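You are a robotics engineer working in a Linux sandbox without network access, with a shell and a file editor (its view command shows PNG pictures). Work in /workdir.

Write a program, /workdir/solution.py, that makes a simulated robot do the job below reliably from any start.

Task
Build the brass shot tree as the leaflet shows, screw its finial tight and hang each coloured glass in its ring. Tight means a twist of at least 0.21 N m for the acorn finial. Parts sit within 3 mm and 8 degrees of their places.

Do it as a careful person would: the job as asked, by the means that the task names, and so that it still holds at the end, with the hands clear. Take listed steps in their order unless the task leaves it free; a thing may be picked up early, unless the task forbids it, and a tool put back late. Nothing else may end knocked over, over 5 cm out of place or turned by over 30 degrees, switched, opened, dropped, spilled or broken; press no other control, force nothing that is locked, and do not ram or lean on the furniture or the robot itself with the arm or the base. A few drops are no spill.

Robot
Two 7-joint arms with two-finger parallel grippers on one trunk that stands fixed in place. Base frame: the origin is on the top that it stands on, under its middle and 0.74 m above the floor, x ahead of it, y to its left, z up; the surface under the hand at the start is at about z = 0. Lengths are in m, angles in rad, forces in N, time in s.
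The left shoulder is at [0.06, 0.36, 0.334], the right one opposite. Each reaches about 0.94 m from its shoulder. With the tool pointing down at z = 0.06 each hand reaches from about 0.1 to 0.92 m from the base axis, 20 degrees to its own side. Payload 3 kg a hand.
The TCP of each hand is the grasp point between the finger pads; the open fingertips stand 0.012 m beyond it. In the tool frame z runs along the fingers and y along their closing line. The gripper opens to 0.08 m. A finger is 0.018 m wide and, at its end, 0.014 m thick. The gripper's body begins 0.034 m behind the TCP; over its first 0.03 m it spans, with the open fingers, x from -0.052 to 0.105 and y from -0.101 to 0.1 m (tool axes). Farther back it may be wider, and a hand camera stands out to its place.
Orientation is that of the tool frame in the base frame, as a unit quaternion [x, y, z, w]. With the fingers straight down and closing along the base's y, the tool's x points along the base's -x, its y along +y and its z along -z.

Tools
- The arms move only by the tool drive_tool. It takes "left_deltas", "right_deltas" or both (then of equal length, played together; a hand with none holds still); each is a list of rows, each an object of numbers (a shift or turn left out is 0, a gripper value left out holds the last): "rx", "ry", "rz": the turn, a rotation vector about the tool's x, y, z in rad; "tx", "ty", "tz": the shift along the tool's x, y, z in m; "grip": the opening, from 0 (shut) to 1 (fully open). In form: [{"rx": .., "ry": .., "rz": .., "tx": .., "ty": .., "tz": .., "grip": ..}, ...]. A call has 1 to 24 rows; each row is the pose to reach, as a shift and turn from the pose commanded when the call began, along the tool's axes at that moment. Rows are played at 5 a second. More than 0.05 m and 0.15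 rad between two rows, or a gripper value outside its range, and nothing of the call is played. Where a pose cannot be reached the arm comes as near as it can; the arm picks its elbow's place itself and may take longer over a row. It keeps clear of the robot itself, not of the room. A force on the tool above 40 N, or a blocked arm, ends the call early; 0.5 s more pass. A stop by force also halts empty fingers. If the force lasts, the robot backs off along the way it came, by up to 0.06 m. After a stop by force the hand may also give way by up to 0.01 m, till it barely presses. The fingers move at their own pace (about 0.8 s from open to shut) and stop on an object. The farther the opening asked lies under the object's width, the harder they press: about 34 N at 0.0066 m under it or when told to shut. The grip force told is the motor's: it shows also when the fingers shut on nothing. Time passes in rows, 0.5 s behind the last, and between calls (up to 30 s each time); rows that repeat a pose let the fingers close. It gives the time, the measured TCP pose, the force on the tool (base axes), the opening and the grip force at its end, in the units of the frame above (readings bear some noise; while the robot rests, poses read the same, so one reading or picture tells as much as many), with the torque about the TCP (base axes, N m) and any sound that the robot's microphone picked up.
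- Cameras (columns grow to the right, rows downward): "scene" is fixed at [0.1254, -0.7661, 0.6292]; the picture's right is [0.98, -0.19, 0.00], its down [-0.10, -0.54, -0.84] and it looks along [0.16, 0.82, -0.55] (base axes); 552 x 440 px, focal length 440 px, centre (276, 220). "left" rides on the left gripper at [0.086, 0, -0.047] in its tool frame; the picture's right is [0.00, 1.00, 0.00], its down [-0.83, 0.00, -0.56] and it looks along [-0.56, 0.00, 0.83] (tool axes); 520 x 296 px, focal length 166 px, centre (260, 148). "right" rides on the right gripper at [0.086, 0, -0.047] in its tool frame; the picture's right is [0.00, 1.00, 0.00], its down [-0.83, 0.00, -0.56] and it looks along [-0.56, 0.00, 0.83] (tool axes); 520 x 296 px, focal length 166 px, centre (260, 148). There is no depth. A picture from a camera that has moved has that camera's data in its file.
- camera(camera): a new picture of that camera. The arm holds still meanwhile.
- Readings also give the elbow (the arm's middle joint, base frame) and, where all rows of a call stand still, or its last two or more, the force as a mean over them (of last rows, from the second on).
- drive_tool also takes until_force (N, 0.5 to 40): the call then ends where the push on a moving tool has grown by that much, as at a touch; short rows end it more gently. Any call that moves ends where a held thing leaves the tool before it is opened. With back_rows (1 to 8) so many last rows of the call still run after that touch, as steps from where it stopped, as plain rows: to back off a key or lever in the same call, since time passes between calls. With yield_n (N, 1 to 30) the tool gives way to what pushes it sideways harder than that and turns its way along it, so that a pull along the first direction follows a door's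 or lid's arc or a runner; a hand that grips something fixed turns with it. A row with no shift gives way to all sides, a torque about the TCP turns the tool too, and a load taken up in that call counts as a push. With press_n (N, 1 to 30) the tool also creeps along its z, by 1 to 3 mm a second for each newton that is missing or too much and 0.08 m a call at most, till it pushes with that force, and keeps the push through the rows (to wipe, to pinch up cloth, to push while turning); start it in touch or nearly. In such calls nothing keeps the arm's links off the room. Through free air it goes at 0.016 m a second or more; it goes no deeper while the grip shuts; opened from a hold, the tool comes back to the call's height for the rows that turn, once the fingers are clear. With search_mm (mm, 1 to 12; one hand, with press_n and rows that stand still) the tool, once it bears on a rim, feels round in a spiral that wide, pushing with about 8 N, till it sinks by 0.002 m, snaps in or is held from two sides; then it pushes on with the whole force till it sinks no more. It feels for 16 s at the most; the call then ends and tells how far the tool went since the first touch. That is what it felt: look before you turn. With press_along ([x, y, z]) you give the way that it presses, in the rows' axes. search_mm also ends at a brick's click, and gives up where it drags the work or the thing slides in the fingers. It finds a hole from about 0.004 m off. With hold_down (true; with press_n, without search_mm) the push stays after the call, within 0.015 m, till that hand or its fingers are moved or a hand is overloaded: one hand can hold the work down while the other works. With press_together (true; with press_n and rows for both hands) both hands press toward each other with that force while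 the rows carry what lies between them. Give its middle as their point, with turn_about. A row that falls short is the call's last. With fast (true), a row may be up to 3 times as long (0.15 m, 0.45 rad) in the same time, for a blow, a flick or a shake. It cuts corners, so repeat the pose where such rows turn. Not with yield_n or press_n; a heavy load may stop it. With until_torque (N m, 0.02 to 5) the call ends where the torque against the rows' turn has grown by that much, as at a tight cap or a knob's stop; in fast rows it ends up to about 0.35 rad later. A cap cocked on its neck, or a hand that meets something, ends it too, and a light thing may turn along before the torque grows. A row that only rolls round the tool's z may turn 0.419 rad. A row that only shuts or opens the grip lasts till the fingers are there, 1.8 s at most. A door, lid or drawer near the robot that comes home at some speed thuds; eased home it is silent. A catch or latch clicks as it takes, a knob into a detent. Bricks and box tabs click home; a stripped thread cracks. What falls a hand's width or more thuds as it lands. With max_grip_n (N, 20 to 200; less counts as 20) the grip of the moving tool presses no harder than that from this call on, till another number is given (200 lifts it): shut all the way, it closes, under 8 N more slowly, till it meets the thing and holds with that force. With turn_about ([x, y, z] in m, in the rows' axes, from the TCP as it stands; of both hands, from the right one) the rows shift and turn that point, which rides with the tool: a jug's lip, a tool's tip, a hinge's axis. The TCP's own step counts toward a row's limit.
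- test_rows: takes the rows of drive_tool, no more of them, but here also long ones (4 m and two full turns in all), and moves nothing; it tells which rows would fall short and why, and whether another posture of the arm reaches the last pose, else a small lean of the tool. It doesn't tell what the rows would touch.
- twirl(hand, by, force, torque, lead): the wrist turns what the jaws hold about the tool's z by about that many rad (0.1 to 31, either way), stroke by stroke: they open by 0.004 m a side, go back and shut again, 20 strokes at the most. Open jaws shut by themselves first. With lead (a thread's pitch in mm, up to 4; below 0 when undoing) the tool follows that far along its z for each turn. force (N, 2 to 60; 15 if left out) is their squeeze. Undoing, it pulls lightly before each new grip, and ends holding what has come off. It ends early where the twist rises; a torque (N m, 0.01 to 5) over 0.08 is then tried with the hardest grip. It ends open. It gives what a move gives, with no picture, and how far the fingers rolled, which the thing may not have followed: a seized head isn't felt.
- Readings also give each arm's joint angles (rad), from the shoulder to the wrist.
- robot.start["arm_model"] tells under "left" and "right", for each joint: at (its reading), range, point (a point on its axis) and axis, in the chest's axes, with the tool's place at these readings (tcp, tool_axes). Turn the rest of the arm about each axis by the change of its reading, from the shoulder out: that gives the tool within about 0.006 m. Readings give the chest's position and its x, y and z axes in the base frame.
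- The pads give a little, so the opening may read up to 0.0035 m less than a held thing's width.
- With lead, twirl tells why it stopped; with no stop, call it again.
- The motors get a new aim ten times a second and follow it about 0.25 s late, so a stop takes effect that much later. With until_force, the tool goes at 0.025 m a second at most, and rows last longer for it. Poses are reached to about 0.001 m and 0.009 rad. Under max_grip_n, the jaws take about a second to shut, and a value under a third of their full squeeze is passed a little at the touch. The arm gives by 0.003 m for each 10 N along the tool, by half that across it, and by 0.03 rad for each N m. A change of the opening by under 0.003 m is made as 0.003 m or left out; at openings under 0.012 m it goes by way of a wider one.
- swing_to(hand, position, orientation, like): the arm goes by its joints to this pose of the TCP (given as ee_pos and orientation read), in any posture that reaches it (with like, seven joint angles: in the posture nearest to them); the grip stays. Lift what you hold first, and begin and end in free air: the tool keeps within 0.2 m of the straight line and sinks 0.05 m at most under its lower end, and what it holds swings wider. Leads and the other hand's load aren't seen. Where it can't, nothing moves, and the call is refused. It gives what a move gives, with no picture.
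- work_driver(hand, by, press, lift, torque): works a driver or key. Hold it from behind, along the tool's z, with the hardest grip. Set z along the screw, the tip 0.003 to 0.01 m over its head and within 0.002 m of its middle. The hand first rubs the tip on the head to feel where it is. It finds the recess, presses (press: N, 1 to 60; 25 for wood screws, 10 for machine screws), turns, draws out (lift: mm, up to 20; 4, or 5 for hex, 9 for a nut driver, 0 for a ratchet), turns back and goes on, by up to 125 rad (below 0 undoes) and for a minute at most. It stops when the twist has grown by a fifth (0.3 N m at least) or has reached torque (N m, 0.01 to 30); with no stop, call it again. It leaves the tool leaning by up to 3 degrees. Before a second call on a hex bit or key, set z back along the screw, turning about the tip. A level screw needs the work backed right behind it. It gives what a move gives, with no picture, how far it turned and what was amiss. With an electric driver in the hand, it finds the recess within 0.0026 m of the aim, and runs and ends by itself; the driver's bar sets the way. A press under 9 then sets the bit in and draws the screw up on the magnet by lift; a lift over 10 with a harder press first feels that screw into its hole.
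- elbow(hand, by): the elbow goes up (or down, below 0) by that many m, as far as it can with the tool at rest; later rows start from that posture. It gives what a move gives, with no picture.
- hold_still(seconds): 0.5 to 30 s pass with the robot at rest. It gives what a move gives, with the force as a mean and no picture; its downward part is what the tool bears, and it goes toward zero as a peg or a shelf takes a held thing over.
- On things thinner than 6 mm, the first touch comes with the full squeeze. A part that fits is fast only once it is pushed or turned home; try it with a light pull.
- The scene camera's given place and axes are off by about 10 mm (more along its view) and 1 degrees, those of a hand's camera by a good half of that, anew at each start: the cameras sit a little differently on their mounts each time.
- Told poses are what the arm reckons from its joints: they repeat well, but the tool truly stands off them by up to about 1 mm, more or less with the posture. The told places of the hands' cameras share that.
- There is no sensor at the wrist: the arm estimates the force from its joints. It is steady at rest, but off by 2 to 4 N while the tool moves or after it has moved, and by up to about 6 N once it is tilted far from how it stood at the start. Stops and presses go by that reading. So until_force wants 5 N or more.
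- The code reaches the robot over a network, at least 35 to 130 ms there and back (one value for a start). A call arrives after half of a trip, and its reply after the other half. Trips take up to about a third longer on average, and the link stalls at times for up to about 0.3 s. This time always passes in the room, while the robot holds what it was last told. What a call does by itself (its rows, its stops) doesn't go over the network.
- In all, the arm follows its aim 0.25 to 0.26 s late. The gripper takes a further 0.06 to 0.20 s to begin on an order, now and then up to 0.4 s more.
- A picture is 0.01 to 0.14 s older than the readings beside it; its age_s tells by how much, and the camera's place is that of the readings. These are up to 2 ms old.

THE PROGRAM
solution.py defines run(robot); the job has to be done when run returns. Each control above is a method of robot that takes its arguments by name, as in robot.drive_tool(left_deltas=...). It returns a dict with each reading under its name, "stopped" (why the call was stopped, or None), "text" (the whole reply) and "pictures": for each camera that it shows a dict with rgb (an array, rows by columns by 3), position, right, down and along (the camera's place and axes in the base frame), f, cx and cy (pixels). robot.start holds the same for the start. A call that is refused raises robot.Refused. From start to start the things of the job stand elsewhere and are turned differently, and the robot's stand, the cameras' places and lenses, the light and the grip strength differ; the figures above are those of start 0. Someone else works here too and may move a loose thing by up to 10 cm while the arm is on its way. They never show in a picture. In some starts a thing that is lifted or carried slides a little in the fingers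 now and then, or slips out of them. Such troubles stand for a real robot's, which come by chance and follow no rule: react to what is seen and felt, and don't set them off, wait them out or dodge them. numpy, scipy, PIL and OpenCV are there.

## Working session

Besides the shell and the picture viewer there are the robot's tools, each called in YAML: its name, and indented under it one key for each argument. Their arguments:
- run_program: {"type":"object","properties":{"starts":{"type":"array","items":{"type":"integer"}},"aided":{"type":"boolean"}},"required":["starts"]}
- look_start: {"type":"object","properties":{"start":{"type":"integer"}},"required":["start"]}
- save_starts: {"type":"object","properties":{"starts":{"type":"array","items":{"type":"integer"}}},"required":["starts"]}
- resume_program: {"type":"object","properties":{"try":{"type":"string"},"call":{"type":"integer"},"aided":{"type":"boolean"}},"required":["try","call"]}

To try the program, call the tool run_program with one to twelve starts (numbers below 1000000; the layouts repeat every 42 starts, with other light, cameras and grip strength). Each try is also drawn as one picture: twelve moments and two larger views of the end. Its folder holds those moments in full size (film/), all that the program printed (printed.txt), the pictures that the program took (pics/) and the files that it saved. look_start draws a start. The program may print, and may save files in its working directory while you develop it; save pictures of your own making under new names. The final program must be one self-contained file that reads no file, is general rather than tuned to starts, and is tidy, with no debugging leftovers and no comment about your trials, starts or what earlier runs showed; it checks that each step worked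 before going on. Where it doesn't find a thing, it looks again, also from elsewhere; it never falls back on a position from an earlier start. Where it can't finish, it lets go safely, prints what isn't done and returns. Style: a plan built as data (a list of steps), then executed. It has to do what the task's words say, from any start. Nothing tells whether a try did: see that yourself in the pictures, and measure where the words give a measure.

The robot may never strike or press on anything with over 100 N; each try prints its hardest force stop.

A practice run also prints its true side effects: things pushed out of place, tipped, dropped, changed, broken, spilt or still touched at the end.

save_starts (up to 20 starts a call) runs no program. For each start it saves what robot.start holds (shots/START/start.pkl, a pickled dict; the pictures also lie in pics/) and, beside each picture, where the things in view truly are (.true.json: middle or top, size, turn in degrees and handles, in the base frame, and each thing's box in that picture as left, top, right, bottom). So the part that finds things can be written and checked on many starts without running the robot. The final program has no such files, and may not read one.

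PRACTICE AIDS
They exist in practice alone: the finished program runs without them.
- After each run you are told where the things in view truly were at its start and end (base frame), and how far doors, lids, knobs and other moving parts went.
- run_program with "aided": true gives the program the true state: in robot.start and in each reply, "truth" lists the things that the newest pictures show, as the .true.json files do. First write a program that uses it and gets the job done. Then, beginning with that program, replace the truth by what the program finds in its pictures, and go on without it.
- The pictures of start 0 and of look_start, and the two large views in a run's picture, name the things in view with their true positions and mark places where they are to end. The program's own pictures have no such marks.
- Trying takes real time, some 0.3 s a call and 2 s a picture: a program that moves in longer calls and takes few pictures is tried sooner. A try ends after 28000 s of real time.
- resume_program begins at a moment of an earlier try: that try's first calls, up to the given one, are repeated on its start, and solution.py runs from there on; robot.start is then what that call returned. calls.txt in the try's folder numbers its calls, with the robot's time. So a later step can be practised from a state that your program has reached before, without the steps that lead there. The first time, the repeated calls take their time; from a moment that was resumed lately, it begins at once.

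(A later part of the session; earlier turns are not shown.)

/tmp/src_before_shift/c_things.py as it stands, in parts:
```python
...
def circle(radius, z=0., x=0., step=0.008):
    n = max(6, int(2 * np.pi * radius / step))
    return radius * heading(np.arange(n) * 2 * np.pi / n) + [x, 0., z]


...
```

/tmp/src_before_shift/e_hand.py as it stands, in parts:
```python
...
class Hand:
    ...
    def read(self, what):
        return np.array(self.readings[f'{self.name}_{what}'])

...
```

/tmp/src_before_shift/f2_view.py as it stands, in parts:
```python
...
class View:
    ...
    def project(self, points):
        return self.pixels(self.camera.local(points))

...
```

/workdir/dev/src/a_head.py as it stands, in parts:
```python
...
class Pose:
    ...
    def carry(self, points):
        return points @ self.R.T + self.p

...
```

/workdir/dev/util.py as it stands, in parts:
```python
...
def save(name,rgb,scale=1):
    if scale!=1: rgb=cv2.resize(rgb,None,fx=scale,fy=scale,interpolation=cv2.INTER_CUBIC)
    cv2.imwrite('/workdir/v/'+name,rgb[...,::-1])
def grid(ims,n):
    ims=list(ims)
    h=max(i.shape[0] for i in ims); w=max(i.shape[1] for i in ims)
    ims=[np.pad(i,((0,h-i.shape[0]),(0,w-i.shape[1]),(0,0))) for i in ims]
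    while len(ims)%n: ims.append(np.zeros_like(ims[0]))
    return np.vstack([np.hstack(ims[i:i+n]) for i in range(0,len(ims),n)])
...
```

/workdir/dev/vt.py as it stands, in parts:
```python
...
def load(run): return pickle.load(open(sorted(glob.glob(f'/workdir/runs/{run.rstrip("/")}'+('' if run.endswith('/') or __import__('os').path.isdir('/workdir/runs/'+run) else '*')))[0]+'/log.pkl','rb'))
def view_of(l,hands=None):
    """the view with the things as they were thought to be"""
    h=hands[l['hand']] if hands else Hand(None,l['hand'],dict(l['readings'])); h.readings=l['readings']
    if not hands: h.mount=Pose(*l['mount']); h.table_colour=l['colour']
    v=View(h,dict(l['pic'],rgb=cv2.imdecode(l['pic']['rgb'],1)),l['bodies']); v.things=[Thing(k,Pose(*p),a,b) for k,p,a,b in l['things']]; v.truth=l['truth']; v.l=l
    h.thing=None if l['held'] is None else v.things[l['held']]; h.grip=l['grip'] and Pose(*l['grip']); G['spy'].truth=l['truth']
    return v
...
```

```bash
cd /workdir/dev; cat src/d_plan.py src/e_hand.py
```

```text
# ------------------------------------------------------- clearance and reach

SAFE_Z = 0.35          # the TCP swings at this height, over all that stands about
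TIGHT, ROOMY = 0.005, 0.025
GIVE = 0.003           # of the clearance, where there is no other way
HAND_BOXES = [         # tool frame, lowest and highest corner
    [(-0.024, -0.104, -0.06), (0.024, 0.104, -0.034)], [(-0.033, -0.104, -0.12), (0.033, 0.104, -0.06)],
    [(-0.053, -0.022, -0.09), (0., 0.022, -0.043)], [(0.07, -0.018, -0.085), (0.107, 0.018, -0.045)],
    [(0., -0.012, -0.11), (0.09, 0.012, -0.07)], [(-0.045, -0.045, -0.17), (0.045, 0.045, -0.1)],
    [(0., 0., -0.15), (0.075, 0.08, -0.105)]]


def hand_boxes(gap):
    """With no gap given, the fingers are left out."""
    if gap is None:
        return np.array(HAND_BOXES, np.float32)
    fingers = [[(-0.009, -gap / 2 - 0.015, -0.012), (0.009, gap / 2 + 0.015, 0.012)],
               [(-0.011, -gap / 2 - 0.027, -0.034), (0.011, gap / 2 + 0.027, -0.008)]]
    return np.array(fingers + HAND_BOXES, np.float32)


@dataclass
class Space:
    """What a hand has to keep clear of: balls, the table and the wall ahead."""
    balls: np.ndarray
    wall: float

    def around(self, points, distance):
        low, high = points.min(0) - distance, points.max(0) + distance
        centre, radius = self.balls[:, :3], self.balls[:, 3:]
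        return self.balls[((centre + radius > low) & (centre - radius < high)).all(1)].astype(np.float32)

    def hand_room(self, p, R, gap):
        """Clearance of the hand in each pose; the fingertips may come down to the table."""
        corners = np.array([c for box in hand_boxes(gap)[1:] for c in product(*box.T)])
        corners = corners @ R.transpose(0, 2, 1) + p[:, None]
        return np.min([corners[..., 2].min(1), self.wall - corners[..., 0].max(1), self.ball_room(p, R, gap)], 0)

    def ball_room(self, p, R, gap, rounding=0.):
        """The same from the balls alone; the hand's edges may be taken as rounded."""
        boxes, room = hand_boxes(gap), np.full(len(p), ROOMY)
        bevel = np.minimum(rounding, np.ptp(boxes, axis=1).min(1) / 2)
        low, high = boxes[:, 0] + bevel[:, None], boxes[:, 1] - bevel[:, None]
        balls = self.around(p - 0.07 * R[:, :, 2], 0.16)
        for start in range(0, len(p) if len(balls) else 0, 256):
            chunk = slice(start, start + 256)
            local = ((balls[:, :3] - p[chunk, None]) @ R[chunk]).astype(np.float32)
            margin = balls[:, 3:] + ROOMY
            within = (local + margin > boxes[:, 0].min(0)) & (local - margin < boxes[:, 1].max(0))
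            pose, ball = np.nonzero(within.all(2))
            near = local[pose, ball][:, None]
            outside = np.maximum(np.maximum(low - near, near - high), 0)
            np.minimum.at(room, pose + start, (np.sqrt((outside ** 2).sum(2)) - bevel).min(1) - balls[ball, 3])
        return room

    def load_room(self, p, R, load):
        """Clearance of a held thing, given as points in the tool frame."""
        points = load @ R.transpose(0, 2, 1) + p[:, None]
        balls = self.around(points.reshape(-1, 3), ROOMY)
        room = np.full(len(p), ROOMY)
        for radius in np.unique(balls[:, 3]):
            distance = cKDTree(balls[balls[:, 3] == radius, :3]).query(points, distance_upper_bound=radius + ROOMY)[0]
            room = np.minimum(room, distance.min(1) - radius)
        return room

    def arm_room(self, chain, q):
        centre, radius = chain.balls(q)[:, chain.SHOULDER_BALLS:], chain.radius[chain.SHOULDER_BALLS:]
        room = np.minimum(centre[..., 2] - radius, self.wall - centre[..., 0] - radius).min(1).clip(None, ROOMY)
        for size in np.unique(self.balls[:, 3]):
            tree = cKDTree(self.balls[self.balls[:, 3] == size, :3])
            distance = tree.query(centre, distance_upper_bound=size + radius.max() + ROOMY)[0]
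            room = np.minimum(room, (distance - radius).min(1) - size)
        return room


@dataclass
class Way:
    """A hand's way between the swinging height and a goal, given from the goal outward."""
    goal: Pose
    cost: float = 0.
    gap: float = 0.08              # between the fingers
    out: tuple = ()                # corners on the way out, as shifts from the goal
    drift: float = 0.              # how far ahead it goes as it rises to the swinging height
    load: np.ndarray = None        # points of a held thing, in the tool frame
    note: object = None
    hand: object = None
    posture: np.ndarray = None     # at the entry

    def corners(self):
        poses = [self.goal] + [self.goal.shifted(shift) for shift in self.out]
        top = max(SAFE_Z, poses[-1].p[2] + 0.01)
        over = poses[-1].at_height(min(top, poses[-1].p[2] + 0.07))
        return poses + [over, over.at_height(top).shifted([self.drift, 0., 0.])]

    def same_as(self, other):
        return (np.allclose(self.goal.p, other.goal.p, atol=0.002) and np.allclose(self.goal.R, other.goal.R, atol=0.03)
                and np.allclose(self.samples(), other.samples(), atol=0.002))

    def samples(self, n=12):
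        corners = np.array([pose.p for pose in self.corners()])
        length = np.r_[0, np.cumsum(np.linalg.norm(np.diff(corners, axis=0), axis=1))]
        return np.stack([np.interp(np.linspace(0, 1, n) ** 1.4 * length[-1], length, c) for c in corners.T], 1)


def cost_of(way):
    return way.cost


def crowding(room):
    return np.where(room < TIGHT, np.inf, 12 * (1 - room / ROOMY) ** 2)


def clear_ways(ways, space):
    """Those ways on which the hand touches nothing, with the cost of a tight squeeze added."""
    clear = []
    for gap in {way.gap for way in ways}:
        alike = [way for way in ways if way.gap == gap]
        room = space.hand_room(np.array([w.goal.p for w in alike]), np.array([w.goal.R for w in alike]), gap)
        for way in compress(alike, room >= TIGHT):
            p = way.samples()
            cost = crowding(space.hand_room(p, np.tile(way.goal.R, (len(p), 1, 1)), gap).min())
            clear += [replace(way, cost=way.cost + cost)] if cost < np.inf else []
    return clear


def reachable_ways(ways, hand, space):
    """Those ways that the arm can follow, each with its best posture and the cost of that added."""
    ways = [way for way in ways if not any(map(way.same_as, hand.refused))]
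    if not ways:
        return []
    chain, gap = hand.chain, min(way.gap for way in ways)
    p, R = np.array([way.samples() for way in ways]), np.array([way.goal.R for way in ways])
    q = chain.seeds(p[:, 0], R).reshape(-1, 7)
    index = np.repeat(np.arange(len(ways)), len(q) // len(ways))
    room = Space(hand.bounds, np.inf).ball_room(p.reshape(-1, 3), np.repeat(R, p.shape[1], 0), gap, 0.024)
    cost, doubt = np.zeros(len(q)), crowding(room.reshape(len(ways), -1).min(1))
    space = Space(np.concatenate([space.balls, hand.bounds]), space.wall)
    for snag in hand.snags:
        near = np.linalg.norm(p - snag.p, axis=2).min(1) < 0.05
        doubt += 40 * near / (1 + (np.linalg.norm(rotvec(R @ snag.R.T), axis=1) / rad(20)) ** 2)
    for k in range(p.shape[1]):
        q, reached = chain.follow(q, p[index, k], R[index], *((3, 1e-4) if k else (22, 2e-3)))
        cost = np.maximum(cost, chain.strain(q) + crowding(space.arm_room(chain, q) - 0.004))
        keep = reached & (cost < 60) & (doubt[index] < np.inf)
        q, index, cost = q[keep], index[keep], cost[keep]
        if not len(q):
            return []
    cost += doubt[index]
    best = [np.where(index == i, cost, np.inf).argmin() for i in np.unique(index)]
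    return [replace(ways[index[k]], cost=ways[index[k]].cost + cost[k], hand=hand, posture=q[k]) for k in best]


def load_fits(way, space):
    """Whether a held thing keeps clear of all that it doesn't already lie against at the goal."""
    if way.load is None or not len(way.load):
        return True
    p = way.samples(60)
    against = cKDTree(way.goal.carry(way.load)).query(space.balls[:, :3])[0] < space.balls[:, 3] + 0.007
    rest = Space(space.balls[~against], space.wall)
    return rest.load_room(p, np.repeat(way.goal.R[None], len(p), 0), way.load).min() > 0.004


def best_ways(ways, hands, space, batch=48):
    """Yields the ways that work, roughly the cheapest first."""
    ways = sorted(ways, key=cost_of)
    found = []
    for start in range(0, len(ways), batch):
        clear = clear_ways(ways[start:start + batch], space)
        for hand in hands:
            found += reachable_ways(clear, hand, space)
        found.sort(key=cost_of)
        bound = ways[start + batch].cost + 3 if start + batch < len(ways) else np.inf
        while found and found[0].cost <= bound:
            way = found.pop(0)
            if load_fits(way, space):
                yield way


def joint_path(postures, step):
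    """Postures on the straight ways between some, the first left out."""
    return np.concatenate([np.linspace(a, b, int(np.abs(b - a)[:6].max() / step + abs(b - a)[6] / step / 3) + 2)[1:]
                           for a, b in zip(postures, postures[1:])])


def routes(hand, goal, space):
    """Yields lists of postures over which an arm swings clear of everything, the shorter first."""
    chain, start = hand.chain, hand.read('joint angles')

    def room(q):
        p, R, _ = chain.forward(q)
        free = np.minimum(space.hand_room(p, R, hand.gap), space.arm_room(chain, q))
        if hand.thing:
            free = np.minimum(free, space.load_room(p, R, hand.grip.carry(hand.thing.skin)) - 0.002)
        return free.min()

    needed = min(0.02, room(np.array([start, goal])) - 0.002)
    scatter = np.random.default_rng(0).normal(size=(240, 7)) * np.linspace(0.1, 0.7, 240)[:, None]
    vias = np.clip((start + goal) / 2 + scatter * [1, 1, 1, 1, 1, 1, 2], chain.low + 0.15, chain.high - 0.15)
    options = [[start, goal]] + [[start, via, goal] for via in vias[chain.forward(vias)[0][:, 2] > SAFE_Z]]
    for postures in options:
        if room(np.array(postures)) >= needed and room(joint_path(postures, 0.06)) >= needed:
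            yield joint_path(postures, 1.3)


# --------------------------------------------------------------------- hands

class Hand:
    """One arm: its readings and its moves, in the base frame."""

    def __init__(self, robot, name, readings):
        self.robot, self.name, self.readings = robot, name, readings
        self.chain = Chain(readings['arm_model'][name], np.array(readings['chest position']))
        self.mount = Pose(np.zeros(3))  # how its camera sits off its told place
        self.table_colour = None       # as its camera shows it
        self.thing = None              # what it holds
        self.grip = None               # and the pose of that in the tool frame
        self.first_grip = None         # and that pose as it was taken
        self.rest = None               # and the thing as it was found
        self.width = 0.                # and the gap at which it is held
        self.caught = False            # and whether it has slipped and just hangs by an edge
        self.bounds = padded(self.chain.shoulder[None], 0.138)    # where the robot won't let it go
        self.trail = []                # the corners by which it has come in under something
        self.snags = []                # poses at which it fell short or met something
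        self.refused = []              # ways that the robot could not follow

    def read(self, what):
        return np.array(self.readings[f'{self.name}_{what}'])

    @property
    def pose(self):
        return Pose(self.read('ee_pos'), Rotation.from_quat(self.read('orientation')).as_matrix())

    @property
    def gap(self):
        return float(self.read('finger_gap'))

    def call(self, control, **arguments):
        try:
            reply = getattr(self.robot, control)(**arguments)
        except self.robot.Refused as refusal:
            raise Refusal(f'{control} was refused: {refusal}') from None
        self.readings.update(reply)
        if self.thing:
            self.thing.pose = self.pose @ self.grip
            if self.gap < 0.45 * self.width or 'left the tool' in (reply.get('stopped') or ''):
                self.slipped()
        return reply

    def hold(self, thing, grip, caught=False):
        self.thing, self.grip, self.first_grip, self.width, self.caught = thing, grip, grip, self.gap, caught

    def close_on(self, thing, gap):
        """Takes hold of a thing between the fingers; if they don't find its width, they open to the gap again."""
        grip = grip_on(thing, self.pose)
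        self.jaws(0.)
        width = np.ptp(span(thing, grip))
        if (width - 0.006 if thing.upright else 0.016) < self.gap < width + 0.003:
            self.hold(thing, grip)
        else:
            self.jaws(gap)
        return self.thing is thing

    def slipped(self):
        thing, self.thing = self.thing, None
        self.jaws(0.)
        thing.lost = self.gap < 0.002
        if not thing.lost:
            self.hold(thing, self.grip.shifted(-0.02 * self.pose.R[2]), caught=True)
        raise Trouble(f'the {thing.kind} slipped {"out of" if thing.lost else "in"} the {self.name} hand')

    def rows(self, poses, gap=None):
        rows = []
        for pose in poses:
            delta = self.pose.inverse() @ pose
            rows.append(dict(zip(('tx', 'ty', 'tz', 'rx', 'ry', 'rz'), map(float, (*delta.p, *rotvec(delta.R))))))
            if gap is not None:
                rows[-1]['grip'] = float(gap / 0.08)
        return {self.name + '_deltas': rows}

    def rehearse(self, way):
        """Asks the robot, at the entry of a way, whether the arm can follow it."""
        poses = [Pose(p, way.goal.R) for p in way.samples(20)[::-1]]
        short = re.search(r'fall short: row (\d+)', self.call('test_rows', **self.rows(poses, way.gap))['text'])
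        if short:
            self.snags.append(poses[int(short[1]) - 1])
            raise FellShort(f'the {self.name} arm would fall short')

    def drive(self, *goals, step=0.035, gap=None, rest=0, **options):
        """Goes straight through the goals; tells whether nothing stopped it."""
        poses, height = [self.pose], self.pose.p[2]
        for goal in goals:
            poses += poses[-1].toward(goal, step, 0.12)
        poses = poses[1:] + poses[-1:] * rest
        for start in range(0, len(poses), 24):
            reply = self.call('drive_tool', **self.rows(poses[start:start + 24], gap), **options)
            if 'blocked' in (reply['stopped'] or '') or ('leant on' in reply['text'] and self.pose.p[2] < height):
                self.snags.append(self.pose)
                raise Trouble(f'the {self.name} arm met something')
            if reply['stopped']:
                return False
            if np.linalg.norm(self.pose.p - poses[start:start + 24][-1].p) > 0.008:
                self.snags.append(self.pose)
                raise FellShort(f'the {self.name} arm fell short')
        return True

    def move(self, *goals, **options):
        if not self.drive(*goals, **options):
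            self.snags.append(self.pose)
            raise Trouble(f'the {self.name} hand met something')

    def feel(self, goal, step=0.004):
        """Goes slowly till the goal or a touch that lasts; tells how far short it ended."""
        for force in (6., 7., 8., 8.):
            before = self.pose.p
            if self.drive(goal, step=step, until_force=force):
                break
            if force > 6 and np.linalg.norm(self.pose.p - before) < 0.002:
                break
        return np.linalg.norm(self.pose.p - goal.p)

    def settle(self, goal):
        """Takes out what is left of a move's error."""
        for _ in range(2):
            error = self.pose.inverse() @ goal
            if np.linalg.norm(error.p) > 0.0004 or np.linalg.norm(rotvec(error.R)) > 0.01:
                self.move(goal)

    def jaws(self, gap):
        self.call('drive_tool', **self.rows([self.pose], gap))

    def twirl(self, by, force, torque, **options):
        """Tells whether the twist rose to the torque."""
        reply = self.call('twirl', hand=self.name, by=by, force=force, torque=torque, **options)
        return 'torque' in (reply['stopped'] or '')

    def release(self):
        self.thing = None
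        self.jaws(min(self.gap + 0.018, 0.08))

    def rise(self):
        """Goes up by the way on which it came, as near to the swinging height as it gets."""
        while self.trail:
            self.move(self.trail.pop())
        if self.pose.p[2] < SAFE_Z - 0.01:
            with suppress(FellShort):
                self.move(self.pose.at_height(SAFE_Z))

    def swing(self, pose, posture):
        """Tells whether the arm got there."""
        try:
            reply = self.call('swing_to', hand=self.name, position=pose.p.tolist(), like=posture.tolist(),
                              orientation=Rotation.from_matrix(pose.R).as_quat().tolist())
        except Refusal:
            return False
        if reply['stopped']:
            raise Trouble(f'the {self.name} arm was stopped in its swing: {reply["stopped"]}')
        return np.linalg.norm(self.pose.p - pose.p) < 0.01

    def travel(self, pose, posture, space):
        """Swings to a pose; where a route is refused, it takes another."""
        for attempt in range(6):
            route = next(islice(routes(self, posture, space), attempt, None), None)
            if route is None:
                break
            poses = [*map(Pose, *self.chain.forward(route)[:2])][:-1] + [pose]
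            if all(map(self.swing, poses, route)):
                return
        self.snags.append(pose)
        raise FellShort(f'the {self.name} arm found no way to swing')

    def balls(self):
        """The room that the arm and hand take as they stand."""
        arm = self.chain.bulk(self.read('joint angles'))
        hand = [(0., y, z) for y in np.linspace(-0.08, 0.08, 5) for z in (-0.06, -0.095)]
        hand += [(0.088, 0., -0.065), (-0.025, 0., -0.065), (0., 0., -0.14), (0.04, 0.045, -0.13)]
        fingers = [(0., side * (self.gap / 2 + y), z) for side in (1, -1) for y, z in ((0.007, 0.), (0.013, -0.02))]
        return np.concatenate([arm, padded(self.pose.carry(np.array(hand)), 0.045),
                               padded(self.pose.carry(np.array(fingers)), 0.017)])
```

```bash
cd /workdir/dev; cat src/g_grasp.py; cat vt.py; cat /tmp/s5.py; cat mock.py; cat mk.sh dbg.py inj.py
```

```text
# ---------------------------------------------------------- grasps and places

TILTS = rad([0, -12, 12, -24, 24, -36, 36, -48, -62])
YAWS = rad(np.arange(0, 360, 15))


def tip_depth(tilt):
    """How far the fingertips reach under the TCP."""
    return 0.012 * abs(np.cos(tilt)) + 0.009 * abs(np.sin(tilt))


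def span(thing, grip):
    """From where to where a thing's round body reaches along the closing line."""
    radius, z = thing.profile.T
    centre, side = grip.p[1] + z * grip.R[1, 2], radius * np.hypot(*grip.R[1, :2])
    return np.array([(centre - side).min(), (centre + side).max()])


def opening(thing, grip):
    return min(0.08, 0.002 * np.round((np.ptp(span(thing, grip)) + 0.018) / 0.002))


def askew(grip):
    return abs(grip.R[1, 2]) > 0.2


def grip_on(thing, tool):
    """A thing's pose in the tool frame, once the fingers have brought it midway between them."""
    grip = tool.inverse() @ thing.pose
    if askew(grip):
        return grip.shifted([0., -span(thing, grip).mean(), 0.])
    axis = grip.R[:, 2]
    square = turn(np.cross(axis, unit(axis * [1, 0, 1])))
    pivot = grip.p - axis * (axis @ grip.p)
    return Pose(pivot * [1, 0, 1] + square @ (grip.p - pivot), square @ grip.R)


def holds_standing(thing):
    """Yields tool poses on a standing thing, each with its cost and a name for the grip that it gives."""
    for tilt, yaw in product(TILTS, YAWS):
        if thing.kind in REACH:
            skew = abs(wrap(yaw, np.pi))
            astride = skew < rad(35)
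            if thing.upside_down and not astride:
                continue
            z = tip_depth(tilt) + (0.003 if astride else 0.0065)
            axes, name = tool_axes(thing.yaw + yaw, tilt), (tilt, yaw)
            cost = 16 * tilt ** 2 + 2 * (not astride) + 3 * (skew < rad(20))
        else:
            z = {'sleeve': 0.043, 'glass': 0.049, 'finial': 0.015}[thing.shape]
            axes, name, cost = tool_axes(yaw, tilt), tilt, 8 * tilt ** 2
        yield Pose(thing.middle + (z - thing.height / 2) * UP, axes), cost, name


def holds_lying(thing, rough):
    """The same on a lying thing; rough holds lie askew to its axis and only serve to move it."""
    axis, ground = thing.pose.R[:, 2], thing.balls()[:, 2].min().clip(0)
    waist = {'sleeve': 0.023, 'glass': 0.046, 'finial': 0.011}[thing.shape]
    for yaw in YAWS if rough else YAWS[::12]:
        skew = abs(wrap(yaw, np.pi))
        point = thing.pose.p + axis * np.interp(skew, rad([25, 60]), [waist, thing.height / 2])
        for tilt in TILTS[:8] if skew > 0.1 else rad(np.arange(-60, 30, 6)):
            z = max(point[2], ground + tip_depth(tilt) + 0.002)
            tool = Pose(at_height(point, z), tool_axes(bearing(axis) + yaw, tilt))
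            cost = 2 * tilt ** 2 + 6 * abs(np.sin(2 * skew)) + 2 * skew
            if thing.shape == 'glass' and (skew > 0.1 or tool.R[:, 2] @ axis > -0.24):
                cost += 15         # this hold can't stand it up
            yield tool, cost, (tilt, yaw)


def grasps(thing, rough=False):
    """Ways to take a thing: straight up, or first away to the side on which the hand leans.

    In rough ways the hand may also stand off its middle, so that one finger pushes it toward the other."""
    ways = []
    for goal, cost, name in holds_lying(thing, rough) if thing.lying else holds_standing(thing):
        grip, lean = grip_on(thing, goal), -at_height(goal.R[:, 2], 0.)
        way = Way(goal, cost, opening(thing, grip), load=grip.carry(thing.skin), note=name)
        wide = replace(way, cost=cost + 23, gap=min(way.gap + 0.024, 0.08))
        alike = [way] + [replace(wide, goal=goal.shifted(side * goal.R[:, 1])) for side in (0.0125, -0.0125) if rough]
        ways += alike
        if np.linalg.norm(lean) > 0.3:
            ways += [replace(way, cost=way.cost + 8, out=(z * UP, z * UP + 0.08 * unit(lean)))
                     for way, z in product(alike, (0.022, 0.006))]
    return with_drift(ways)


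def with_drift(ways):
    """Adds, for ways near the robot, ones that keep off its shoulders as they rise."""
    return ways + [replace(way, cost=way.cost + 2, drift=0.1) for way in ways if way.goal.p[0] < 0.32]


def way_down(thing, grip, pose, cost, skin):
    """The way that puts a held thing in a pose."""
    return Way(pose @ grip.inverse(), cost, opening(thing, grip), load=grip.carry(skin), note=pose)


def spun(pose, angles):
    """A pose turned about the upright through its origin."""
    return [Pose(pose.p, turn(UP * angle) @ pose.R) for angle in angles]
# offline vision test bed for log.pkl of dbg.py
import pickle,glob,time,sys,copy
exec(''.join(open(f).read() for f in sorted(glob.glob('/workdir/dev/src/*.py'))))
_d=open('/workdir/dev/dbg.py').read(); exec(_d[_d.index('NAMES='):_d.index('def note')]); exec(_d[_d.index('def mm'):_d.index('class Spy')]); exec(_d[_d.index('def true_err'):_d.index('def hook')])
sys.path.insert(0,"/workdir/dev"); from util import save,grid
np.set_printoptions(precision=3,suppress=True,linewidth=170)
class O: pass
G['spy']=O()
def load(run): return pickle.load(open(sorted(glob.glob(f'/workdir/runs/{run.rstrip("/")}'+('' if run.endswith('/') or __import__('os').path.isdir('/workdir/runs/'+run) else '*')))[0]+'/log.pkl','rb'))
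def view_of(l,hands=None):
    """the view with the things as they were thought to be"""
    h=hands[l['hand']] if hands else Hand(None,l['hand'],dict(l['readings'])); h.readings=l['readings']
    if not hands: h.mount=Pose(*l['mount']); h.table_colour=l['colour']
    v=View(h,dict(l['pic'],rgb=cv2.imdecode(l['pic']['rgb'],1)),l['bodies']); v.things=[Thing(k,Pose(*p),a,b) for k,p,a,b in l['things']]; v.truth=l['truth']; v.l=l
    h.thing=None if l['held'] is None else v.things[l['held']]; h.grip=l['grip'] and Pose(*l['grip']); G['spy'].truth=l['truth']
    return v
def bench_of(v):
    b=Bench.__new__(Bench); b.things=v.things; b.stand=v.things[0]; return b
def survey_views(L,n=14):
    hands={h:Hand(None,h,dict(L[0]['readings'])) for h in HANDS}; V=[view_of(l,hands) for l in L[:n]]
    for h in hands.values(): h.table_colour=table_colour([v for v in V[:8] if v.hand is h])
    return V
def overlay(v,things,scale=3,box=None,reach=2,all_things=None):
    im=cv2.resize(v.rgb.astype(np.uint8),None,fx=scale,fy=scale,interpolation=cv2.INTER_CUBIC)
    for t in things:
        pts,px,n=v.edges(t,[o for o in (all_things or things) if o is not t and not (o.kind==t.kind and np.linalg.norm(o.middle-t.middle)<0.015)]); d,c=v.nearest_edges(px,n,reach)
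        for q,cc in zip(px,c): cv2.circle(im,tuple(np.rint((q+0.5)*scale-0.5).astype(int)),max(1,scale//5),(0,255,255) if cc>0.4 else (255,0,0),-1 if scale>3 else 0)
    if box is not None:
        u,w=np.rint(v.project(np.array(box[0]))).clip(-100,600).astype(int); r=box[1]
        im=np.pad(im,((400*scale,)*2,(400*scale,)*2,(0,0)))[(400+w-r)*scale:(400+w+r)*scale,(400+u-r)*scale:(400+u+r)*scale]
    return np.ascontiguousarray(im[::-1,::-1])
def dims(pairs,reach=1.5):
    """pairs: (view, thing, others) -> radial/axial residual per edge group, mm"""
    G={}
    for v,t,o in pairs:
        P,g,d,w=evidence(v,t,o,reach); L=t.pose.local(P); g=g@t.pose.R
        c=np.zeros_like(L)
        if t.kind in REACH:
            R_=REACH[t.kind]; ring=np.abs(L[:,0])>R_-RING_OUT-0.001; c[ring,0]=np.sign(L[ring,0])*R_; bar=~ring&(np.abs(L[:,0])>0.0155); c[bar,0]=L[bar,0]
        r=(L-c)*[1,1,0]; n=np.linalg.norm(r,axis=1)
        for k in range(len(L)):
            key=(round(float(n[k])*1e3,1),round(float(L[k,2])*1e3,1))
            if t.kind=='stand' and 5.4<key[0]<6.4: key=(6.0,198.0 if key[1]>197.9 else 130.)
            G.setdefault(key,[]).append((g[k]@r[k]/n[k]*1e-3,g[k,2]*1e-3,d[k],w[k]))
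    for key in sorted(G,key=lambda k:k[::-1]):
        a=np.array(G[key]); x=best_step(a[:,:2]*0.7,a[:,2],a[:,3],np.zeros(2),reach)*0.7
        if len(a)>7: print(key,len(a),"h%.1f"%(a[:,3]>0).mean(),"%.2f %.2f"%tuple(x),end=" | ")
def full_bench(D,i):
    """Job with the bench as it was at picture i"""
    l=D['log'][i]; r=O(); r.start=dict(l['readings']); r.Refused=KeyError; job=Job(r); b=job.bench
    b.things=[Thing(k,Pose(*p),a,c) for k,p,a,c in l['things']]; b.stand=b.things[0]; b.leaflets,b.clutter,b.spots,b.wall=D['world']
    h=b.hands[HANDS.index(l['hand'])]
    if l['held'] is not None: h.thing=b.things[l['held']]; h.grip=h.first_grip=Pose(*l['grip'])
    return job,b,h
exec(open('/workdir/dev/vt.py').read())
D=load('049_start29'); L=D['log']; v=view_of(L[76]); b=bench_of(v)
ims=[cv2.resize(overlay(v,[b.stand,v.hand.thing],scale=2,all_things=b.besides()),None,fx=1,fy=1)]
print(support(b.stand,[v],b.besides(b.stand)),v.tool.p,v.tool.R[:,2])
idx=[i for i,l in enumerate(L) if 279<l['call']<=326]; print(idx); true=np.array([0.259,-0.046,0.01]); row=[]
for i in idx:
    v=view_of(L[i]); u=v.project(true)
    if 0<u[0]<520 and 0<u[1]<296 and len(row)<10:
        im=overlay(v,[],scale=4,box=(true,26)); cv2.putText(im,str(i),(5,20),0,0.7,(255,0,0),2); row.append(im)
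save('a.png',np.vstack([ims[0],grid(row,5)]))
job,b,h=full_bench(D,idx[-1]); th=next(t for t in b.things if t.lost); V=[view_of(L[i]) for i in idx]
for n in (3,10,len(V)):
  print([(float(round(s,2)),mm(t.middle)) for s,t in candidates('sleeve',V[:n],b.besides(th),FIELD,np.pi/2)][:5], (apart(b.clutter,true)).min())
# kinematic mock of the robot and stub eyes: tests the job layer on all layouts
import sys,time,pickle,glob,json,traceback
exec(''.join(open(f).read() for f in sorted(glob.glob('/workdir/dev/src/*.py')))); exec(open('/workdir/dev/x_truth.py').read())
sys.path.insert(0,'/workdir/dev'); import util
class Mock:
    class Refused(Exception): pass
    def __init__(s,n):
        s.start=util.load(n); s.r={k:v for k,v in s.start.items() if k not in('pictures','truth')}; s.ch={h:Chain(s.start['arm_model'][h],np.array(s.start['chest position'])) for h in HANDS}; s.calls=0; s.pics=0; s.job=None; s.notes=[]
    def pose(s,h): return Pose(np.array(s.r[h+'_ee_pos']),Rotation.from_quat(s.r[h+'_orientation']).as_matrix())
    def put(s,h,P,q):
        q2,ok=s.ch[h].follow(np.array(q)[None],P.p[None],P.R[None],8)
        if not ok[0]: s.notes.append('unreached'); p,R,_=s.ch[h].forward(q2); P=Pose(p[0],R[0])
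        s.r[h+'_ee_pos']=P.p.tolist(); s.r[h+'_orientation']=Rotation.from_matrix(P.R).as_quat().tolist(); s.r[h+'_joint angles']=q2[0].tolist()
    def reply(s,stopped=None): s.calls+=1; return dict(s.r,stopped=stopped,text='')
    def drive_tool(s,**k):
        for h in HANDS:
            P=s.pose(h); last=Pose(np.zeros(3))
            rows=k.get(h+'_deltas',[]); assert len(rows)<=24
            for r in rows:
                d=Pose(np.array([r['tx'],r['ty'],r['tz']]),turn([r['rx'],r['ry'],r['rz']])); assert np.linalg.norm(d.p-last.p)<=0.05; last=d
                s.put(h,P@d,s.r[h+'_joint angles']); H=s.job.bench.hands[HANDS.index(h)]
                if H.thing and H.thing.kind=='finial':
                    f=(P@d@H.grip).p; off=apart(f,s.job.bench.stand.pose.p); floor=STUD_TOP if off>0.003 else 0.2115
                    if off<0.02 and f[2]<floor: s.put(h,(P@d).shifted((floor-f[2])*UP),s.r[h+'_joint angles']); return s.reply('force')
                if 'grip' in r:
                    g=r['grip']*0.08
                    if g==0:
                        t=min(s.job.bench.things,key=lambda t:np.linalg.norm(t.middle-P.p)); g=np.ptp(span(t,P.inverse()@t.pose)); s.notes.append(h[0].upper()+':'+t.kind.split()[0][:3]+('%+d'%np.degrees(np.arctan2(-P.R[2,0],-P.R[2,2])) if P.R[2,2]>-0.999 else ''))
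                    s.r[h+'_finger_gap']=g
        return s.reply()
    def swing_to(s,hand,position,orientation,like): s.put(hand,Pose(np.array(position),Rotation.from_quat(orientation).as_matrix()),like); return s.reply()
    def test_rows(s,**k): return dict(stopped=None,text='every row is in reach')
    def twirl(s,**k): return s.reply('the twist at the wrist rose to the torque asked for')
class V: pass
class StubEyes(Eyes):
    def look(s,hand): v=V(); v.hand=hand; hand.robot.pics+=1; return v
    def survey(s,stray):
        b=s.bench; s.tour(); T=s.T; C=[]; L=[]
        b.things=[from_truth(t,s.dir) for t in T if t['name'] in NAMES]; b.stand=[t for t in b.things if t.kind=='stand'][0]; b.stand.placed=True
        for k in set(PARTS):
            for _ in range(PARTS.count(k)-sum(t.kind==k for t in b.things)): b.hands[0].robot.notes.append('(no '+k+')'); b.things.append(Thing(k,standing(max(raster([[0.2,-0.3],[0.45,0.4]],0.02).reshape(-1,3),key=lambda p:min(apart(t.balls(),p).min() for t in b.things)))))
        for t in T:
            if 'leaflet' in t['name']: L.append(leaflet_balls(standing([t['centre'][0]-0.0965,t['centre'][1]],wrap(rad(t['yaw']+90),np.pi)))); b.wall=t['centre'][0]+0.11 if 'tree' in t['name'] else b.wall
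            elif t['name'] not in NAMES and max(t['size'][:2])<0.1 and t['foot_top_z'][1]>0.035:
                r=max(t['size'][:2])/2+0.008; top=max(0.08,t['foot_top_z'][1]+0.01)
                C+=[padded(circle(rr,z,step=0.012)+at_height(t['centre'],0),0.008) for rr,z in [(r,z) for z in np.arange(top,0,-0.012)]+[(r/2,top)]]
        b.leaflets=np.concatenate(L or [np.zeros((0,4))]); b.clutter=np.concatenate(C) if C else np.zeros((0,4)); s.look_at_post()
        P=np.concatenate([t.balls() for t in b.things]); b.spots=raster([[0.05,P[:,1].min()+0.01],[0.55,P[:,1].max()]],0.02).reshape(-1,3)
    def confirm(s,thing,*a,**k): thing.lost=False; return True
    def check_neighbours(s,*a): pass
    def check_grip(s,v): return True
    def sight(s,step,v): return step.place(s.bench.things)
def trial(n,direction=None):
    m=Mock(n); job=m.job=Job(m); e=job.eyes=StubEyes(job.bench); e.T=util.truth(n); e.dir=np.random.default_rng(n+SEED).uniform(0,6.28) if direction is None else direction; t0=time.time(); TT=[]
    try:
        for step in PLAN: t1=time.time(); job.carry_out(step); TT.append(time.time()-t1)
        job.let_go(); res='ok'
    except Trouble as t: res='FAIL '+str(t)
    print(n,res,'calls',m.calls,'pics',m.pics,'cpu %.0f (lay %.0f)'%(time.time()-t0,TT[1]),*m.notes,flush=True); return job
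SEED=int(sys.argv[2]) if len(sys.argv)>2 else 0; TRIES=4
if __name__=='__main__':
    for n in eval(sys.argv[1]): trial(n)
#!/bin/bash
cd /workdir/dev; cat src/*.py "$@" > ../solution.py; python -m py_compile ../solution.py && wc -l ../solution.py


# ---- development logging
import pickle, time, traceback, copy
NAMES={'tree stand':'stand','long tree arm':'long arm','medium tree arm':'medium arm','short tree arm':'short arm','spacer sleeve':'sleeve','acorn finial':'finial',
 'green shooter glass':'green glass','orange shooter glass':'orange glass','blue shooter glass':'blue glass'}
LOG=[]; TXT=[]; G={}
def note(*a): TXT.append(' '.join(map(str,a)))
_print=print
def print(*a): _print(f'[{G["spy"].n}]',*a); note('!!',*a)
def mm(v): return '('+' '.join('%.1f'%(x*1e3) for x in v)+')'
class Spy:
    def __init__(s,robot): s.r=robot; s.Refused=robot.Refused; s.start=robot.start; s.n=0; s.truth=None
    def __getattr__(s,name):
        def f(**k):
            s.n+=1
            try: rep=getattr(s.r,name)(**k)
            except s.Refused as e: note(f'    [{s.n}] {name} REFUSED',str(e)[:300]); raise
            if name=='camera': s.truth=rep.get('truth'); s.pic=rep['pictures'][k['camera']]; return rep
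            if name=='test_rows':
                if 'short' in rep['text']: note(f'    [{s.n}] test_rows',rep['text'][:300])
                return rep
            h=k.get('hand') or ('left' if 'left_deltas' in k else 'right')
            ex=[l for l in rep['text'].split('\n') if not l.startswith(('left_','right_','chest','clock','left joints','right joints','stops so far'))]
            note(f'    [{s.n}] {name[:5]} {h[0]} {rep[h+"_ee_pos"]} F{rep[h+"_contact_force"]} g{rep[h+"_finger_gap"]} t{rep["clock"]}',k.get('until_force',''),*[e[:330] for e in ex])
            if name=='twirl': note('        T',rep[h+'_torque'],rep[h+'_finger_force'])
            return rep
        return f
def true_err(thing):
    T=[t for t in G['spy'].truth or [] if NAMES.get(t['name'])==thing.kind]
    if not T: return ''
    mid=thing.middle if thing.kind!='stand' else thing.pose.p
    t=min(T,key=lambda t:np.linalg.norm(mid-t['centre'])); e=mid-t['centre']
    if thing.kind=='stand': e[2]=0
    y=' yaw %.1f'%wrap(np.degrees(thing.yaw)-t['yaw'],60 if thing.kind=='stand' else 180) if thing.kind in REACH or thing.kind=='stand' else ''
    return f'ERR {mm(e)}{y} tilt {np.degrees(np.arccos(thing.pose.R[2,2].clip(-1,1))):.0f}/{t["tilt"]}'
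def hook(cls,name):
    def deco(f):
        old=getattr(cls,name); setattr(cls,name,lambda s,*a,**k:f(old,s,*a,**k))
    return deco
@hook(Eyes,'look')
def _(old,s,hand):
    v=old(s,hand); b=s.bench; p=dict(G['spy'].pic); p['rgb']=cv2.imencode('.png',np.asarray(p['rgb']))[1]
    fl=lambda P:P and (P.p.copy(),P.R.copy())
    LOG.append(dict(call=G['spy'].n,hand=hand.name,step=G.get('step'),pic=p,truth=G['spy'].truth,readings={k:x for k,x in hand.readings.items() if k not in('pictures','text','truth')},
        mount=fl(hand.mount),colour=hand.table_colour,things=[(t.kind,fl(t.pose),t.placed,t.lost) for t in b.things],held=b.things.index(hand.thing) if hand.thing else None,grip=fl(hand.grip),bodies=v.bodies.astype(np.float32),uses=[]))
    v.index=len(LOG)-1; note(f'    [{G["spy"].n}] pic {v.index} {hand.name}'); return v
def use(views,what,thing):
    if len(views)==1: LOG[views[0].index]['uses'].append((what,G['job'].bench.things.index(thing)))
@hook(Eyes,'confirm')
def _(old,s,thing,views,*a,**k):
    p=thing.middle; r=old(s,thing,views,*a,**k); use(views,'confirm',thing)
    note('  confirm',thing.kind,r,'like %.2f'%(likeness(thing,views,s.bench.besides(thing)) or -1),'shift',mm(thing.middle-p),true_err(thing)); return r
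@hook(Eyes,'check_grip')
def _(old,s,view):
    h=view.hand; g=h.grip; r=old(s,view); use([view],'grip',h.thing); d=h.grip@g.inverse()
    note('  grip',h.thing.kind,r,'sup %.2f/%d'%support(h.thing,[view],s.bench.besides(h.thing)),'slide',mm(d.p),np.degrees(rotvec(d.R)).round(1),true_err(h.thing)); return r
@hook(Eyes,'sight')
def _(old,s,step,view):
    b=s.bench; p=step.place(b.things).p; base=next(t for t in b.things if t.kind==step.on); use([view],'sight',base); r=old(s,step,view)
    note('  sight',step.on,'sup %.2f/%d'%support(base,[view],b.besides(base)),'shift',mm(r.p-p),true_err(base)); return r
@hook(Eyes,'check_neighbours')
def _(old,s,view,point):
    b=s.bench; old(s,view,point); out=[]
    for t in b.things:
        if not t.placed and t is not view.hand.thing and 0.01<apart(t.middle,point)<0.2:
            o=b.besides(t); out.append('%s %.2f:%.2f%s'%(t.kind[:3],in_sight(t,view,o),likeness(fit(t,[view],o),[view],o) or -1,' LOST'*int(t.lost)))
    note('  neighbours',*out)
@hook(Eyes,'pick_out')
def _(old,s,thing,views,corners,least):
    p=thing.middle; r=old(s,thing,views,corners,least); print('pick_out',thing.kind,r,'like %.2f'%(likeness(thing,views,s.bench.besides(thing)) or -1),'from',mm(p),'to',mm(thing.middle),'tilt %.0f'%np.degrees(np.arccos(thing.pose.R[2,2].clip(-1,1))),true_err(thing)); return r
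@hook(Eyes,'survey')
def _(old,s,stray):
    old(s,stray); b=s.bench; G['world']=(b.leaflets,b.clutter,b.spots,b.wall)
    G['spy'].truth=list({(t['name'],tuple(t['centre'])):t for l in LOG for t in l['truth'] or []}.values())
    for t in b.things: note('  found',t.kind,mm(t.middle),true_err(t))
    note('  wall',b.wall,'clutter',len(b.clutter),'spots',len(b.spots),*[mm(h.mount.p) for h in b.hands])
@hook(Job,'grasp')
def _(old,s,thing,w):
    R=w.goal.R; note('  GRASP',thing.kind,w.hand.name,mm(w.goal.p),'yaw %.0f tilt %.0f cost %.1f out %d'%(np.degrees(bearing(R[:,1]))-90,np.degrees(np.arctan2(-R[2,0],-R[2,2])),w.cost,len(w.out))); return old(s,thing,w)
@hook(Job,'set_aside')
def _(old,s,thing,*a): print('aside',thing.kind); return old(s,thing,*a)
@hook(Job,'carry_out')
def _(old,s,step):
    G['job']=s; G['step']=str(step); note('STEP',step,'call',G['spy'].n,'cpu %.0f'%time.process_time()); return old(s,step)
_run=run
def run(robot):
    G['spy']=Spy(robot)
    try: _run(G['spy'])
    except Exception: _print(traceback.format_exc())
    finally:
        pickle.dump(dict(log=LOG,world=G.get('world')),open('log.pkl','wb')); open('log.txt','w').write('\n'.join(TXT)+'\n')

# ---- practice only: let go of parts in mid-air, to exercise the recovery
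DICE=np.random.default_rng(); DROPPED=[]
@hook(Job,'grasp')
def _(old,s,thing,w):
    old(s,thing,w); hand=w.hand
    if thing in DROPPED or DICE.random()>0.75: return
    DROPPED.append(thing)
    with suppress(FellShort):
        hand.move(Pose(hand.pose.p-UP*DICE.uniform(0,0.12),turn(heading(DICE.uniform(0,7))*DICE.uniform(0,0.3))@hand.pose.R))
    hand.thing=None; hand.jaws(0.08); thing.lost=True; hand.call('hold_still',seconds=1.5) if 0 else None
    raise Trouble(f'INJECTED drop of the {thing.kind}')
```

```bash
cd /workdir/dev; cat > /tmp/b1.py <<'E'
exec(open('/workdir/dev/vt.py').read())
ims=[]
for run,i in (('049_start29',76),('049_start29',30),('049_start16',20),('049_start23',3)):
    D=load(run); L=D['log']; v=view_of(L[i]); im=v.rgb.copy(); im[~v.open]=im[~v.open]*0.6+[100,0,0]
    im=cv2.resize(im.clip(0,255).astype(np.uint8),None,fx=1.5,fy=1.5)
    for x in (0.024,0.02):
      P=v.project(v.tool.carry(np.array([(x,y,-0.034) for y in np.linspace(-0.1,0.1,21)])))
      for p in P: cv2.circle(im,tuple(np.rint(p*1.5).astype(int)),2,(0,255,0) if x==0.024 else (0,0,255),-1)
    ims.append(im)
save('a.png',grid(ims,2))
E
python /tmp/b1.py
```

```text
(no output)
```

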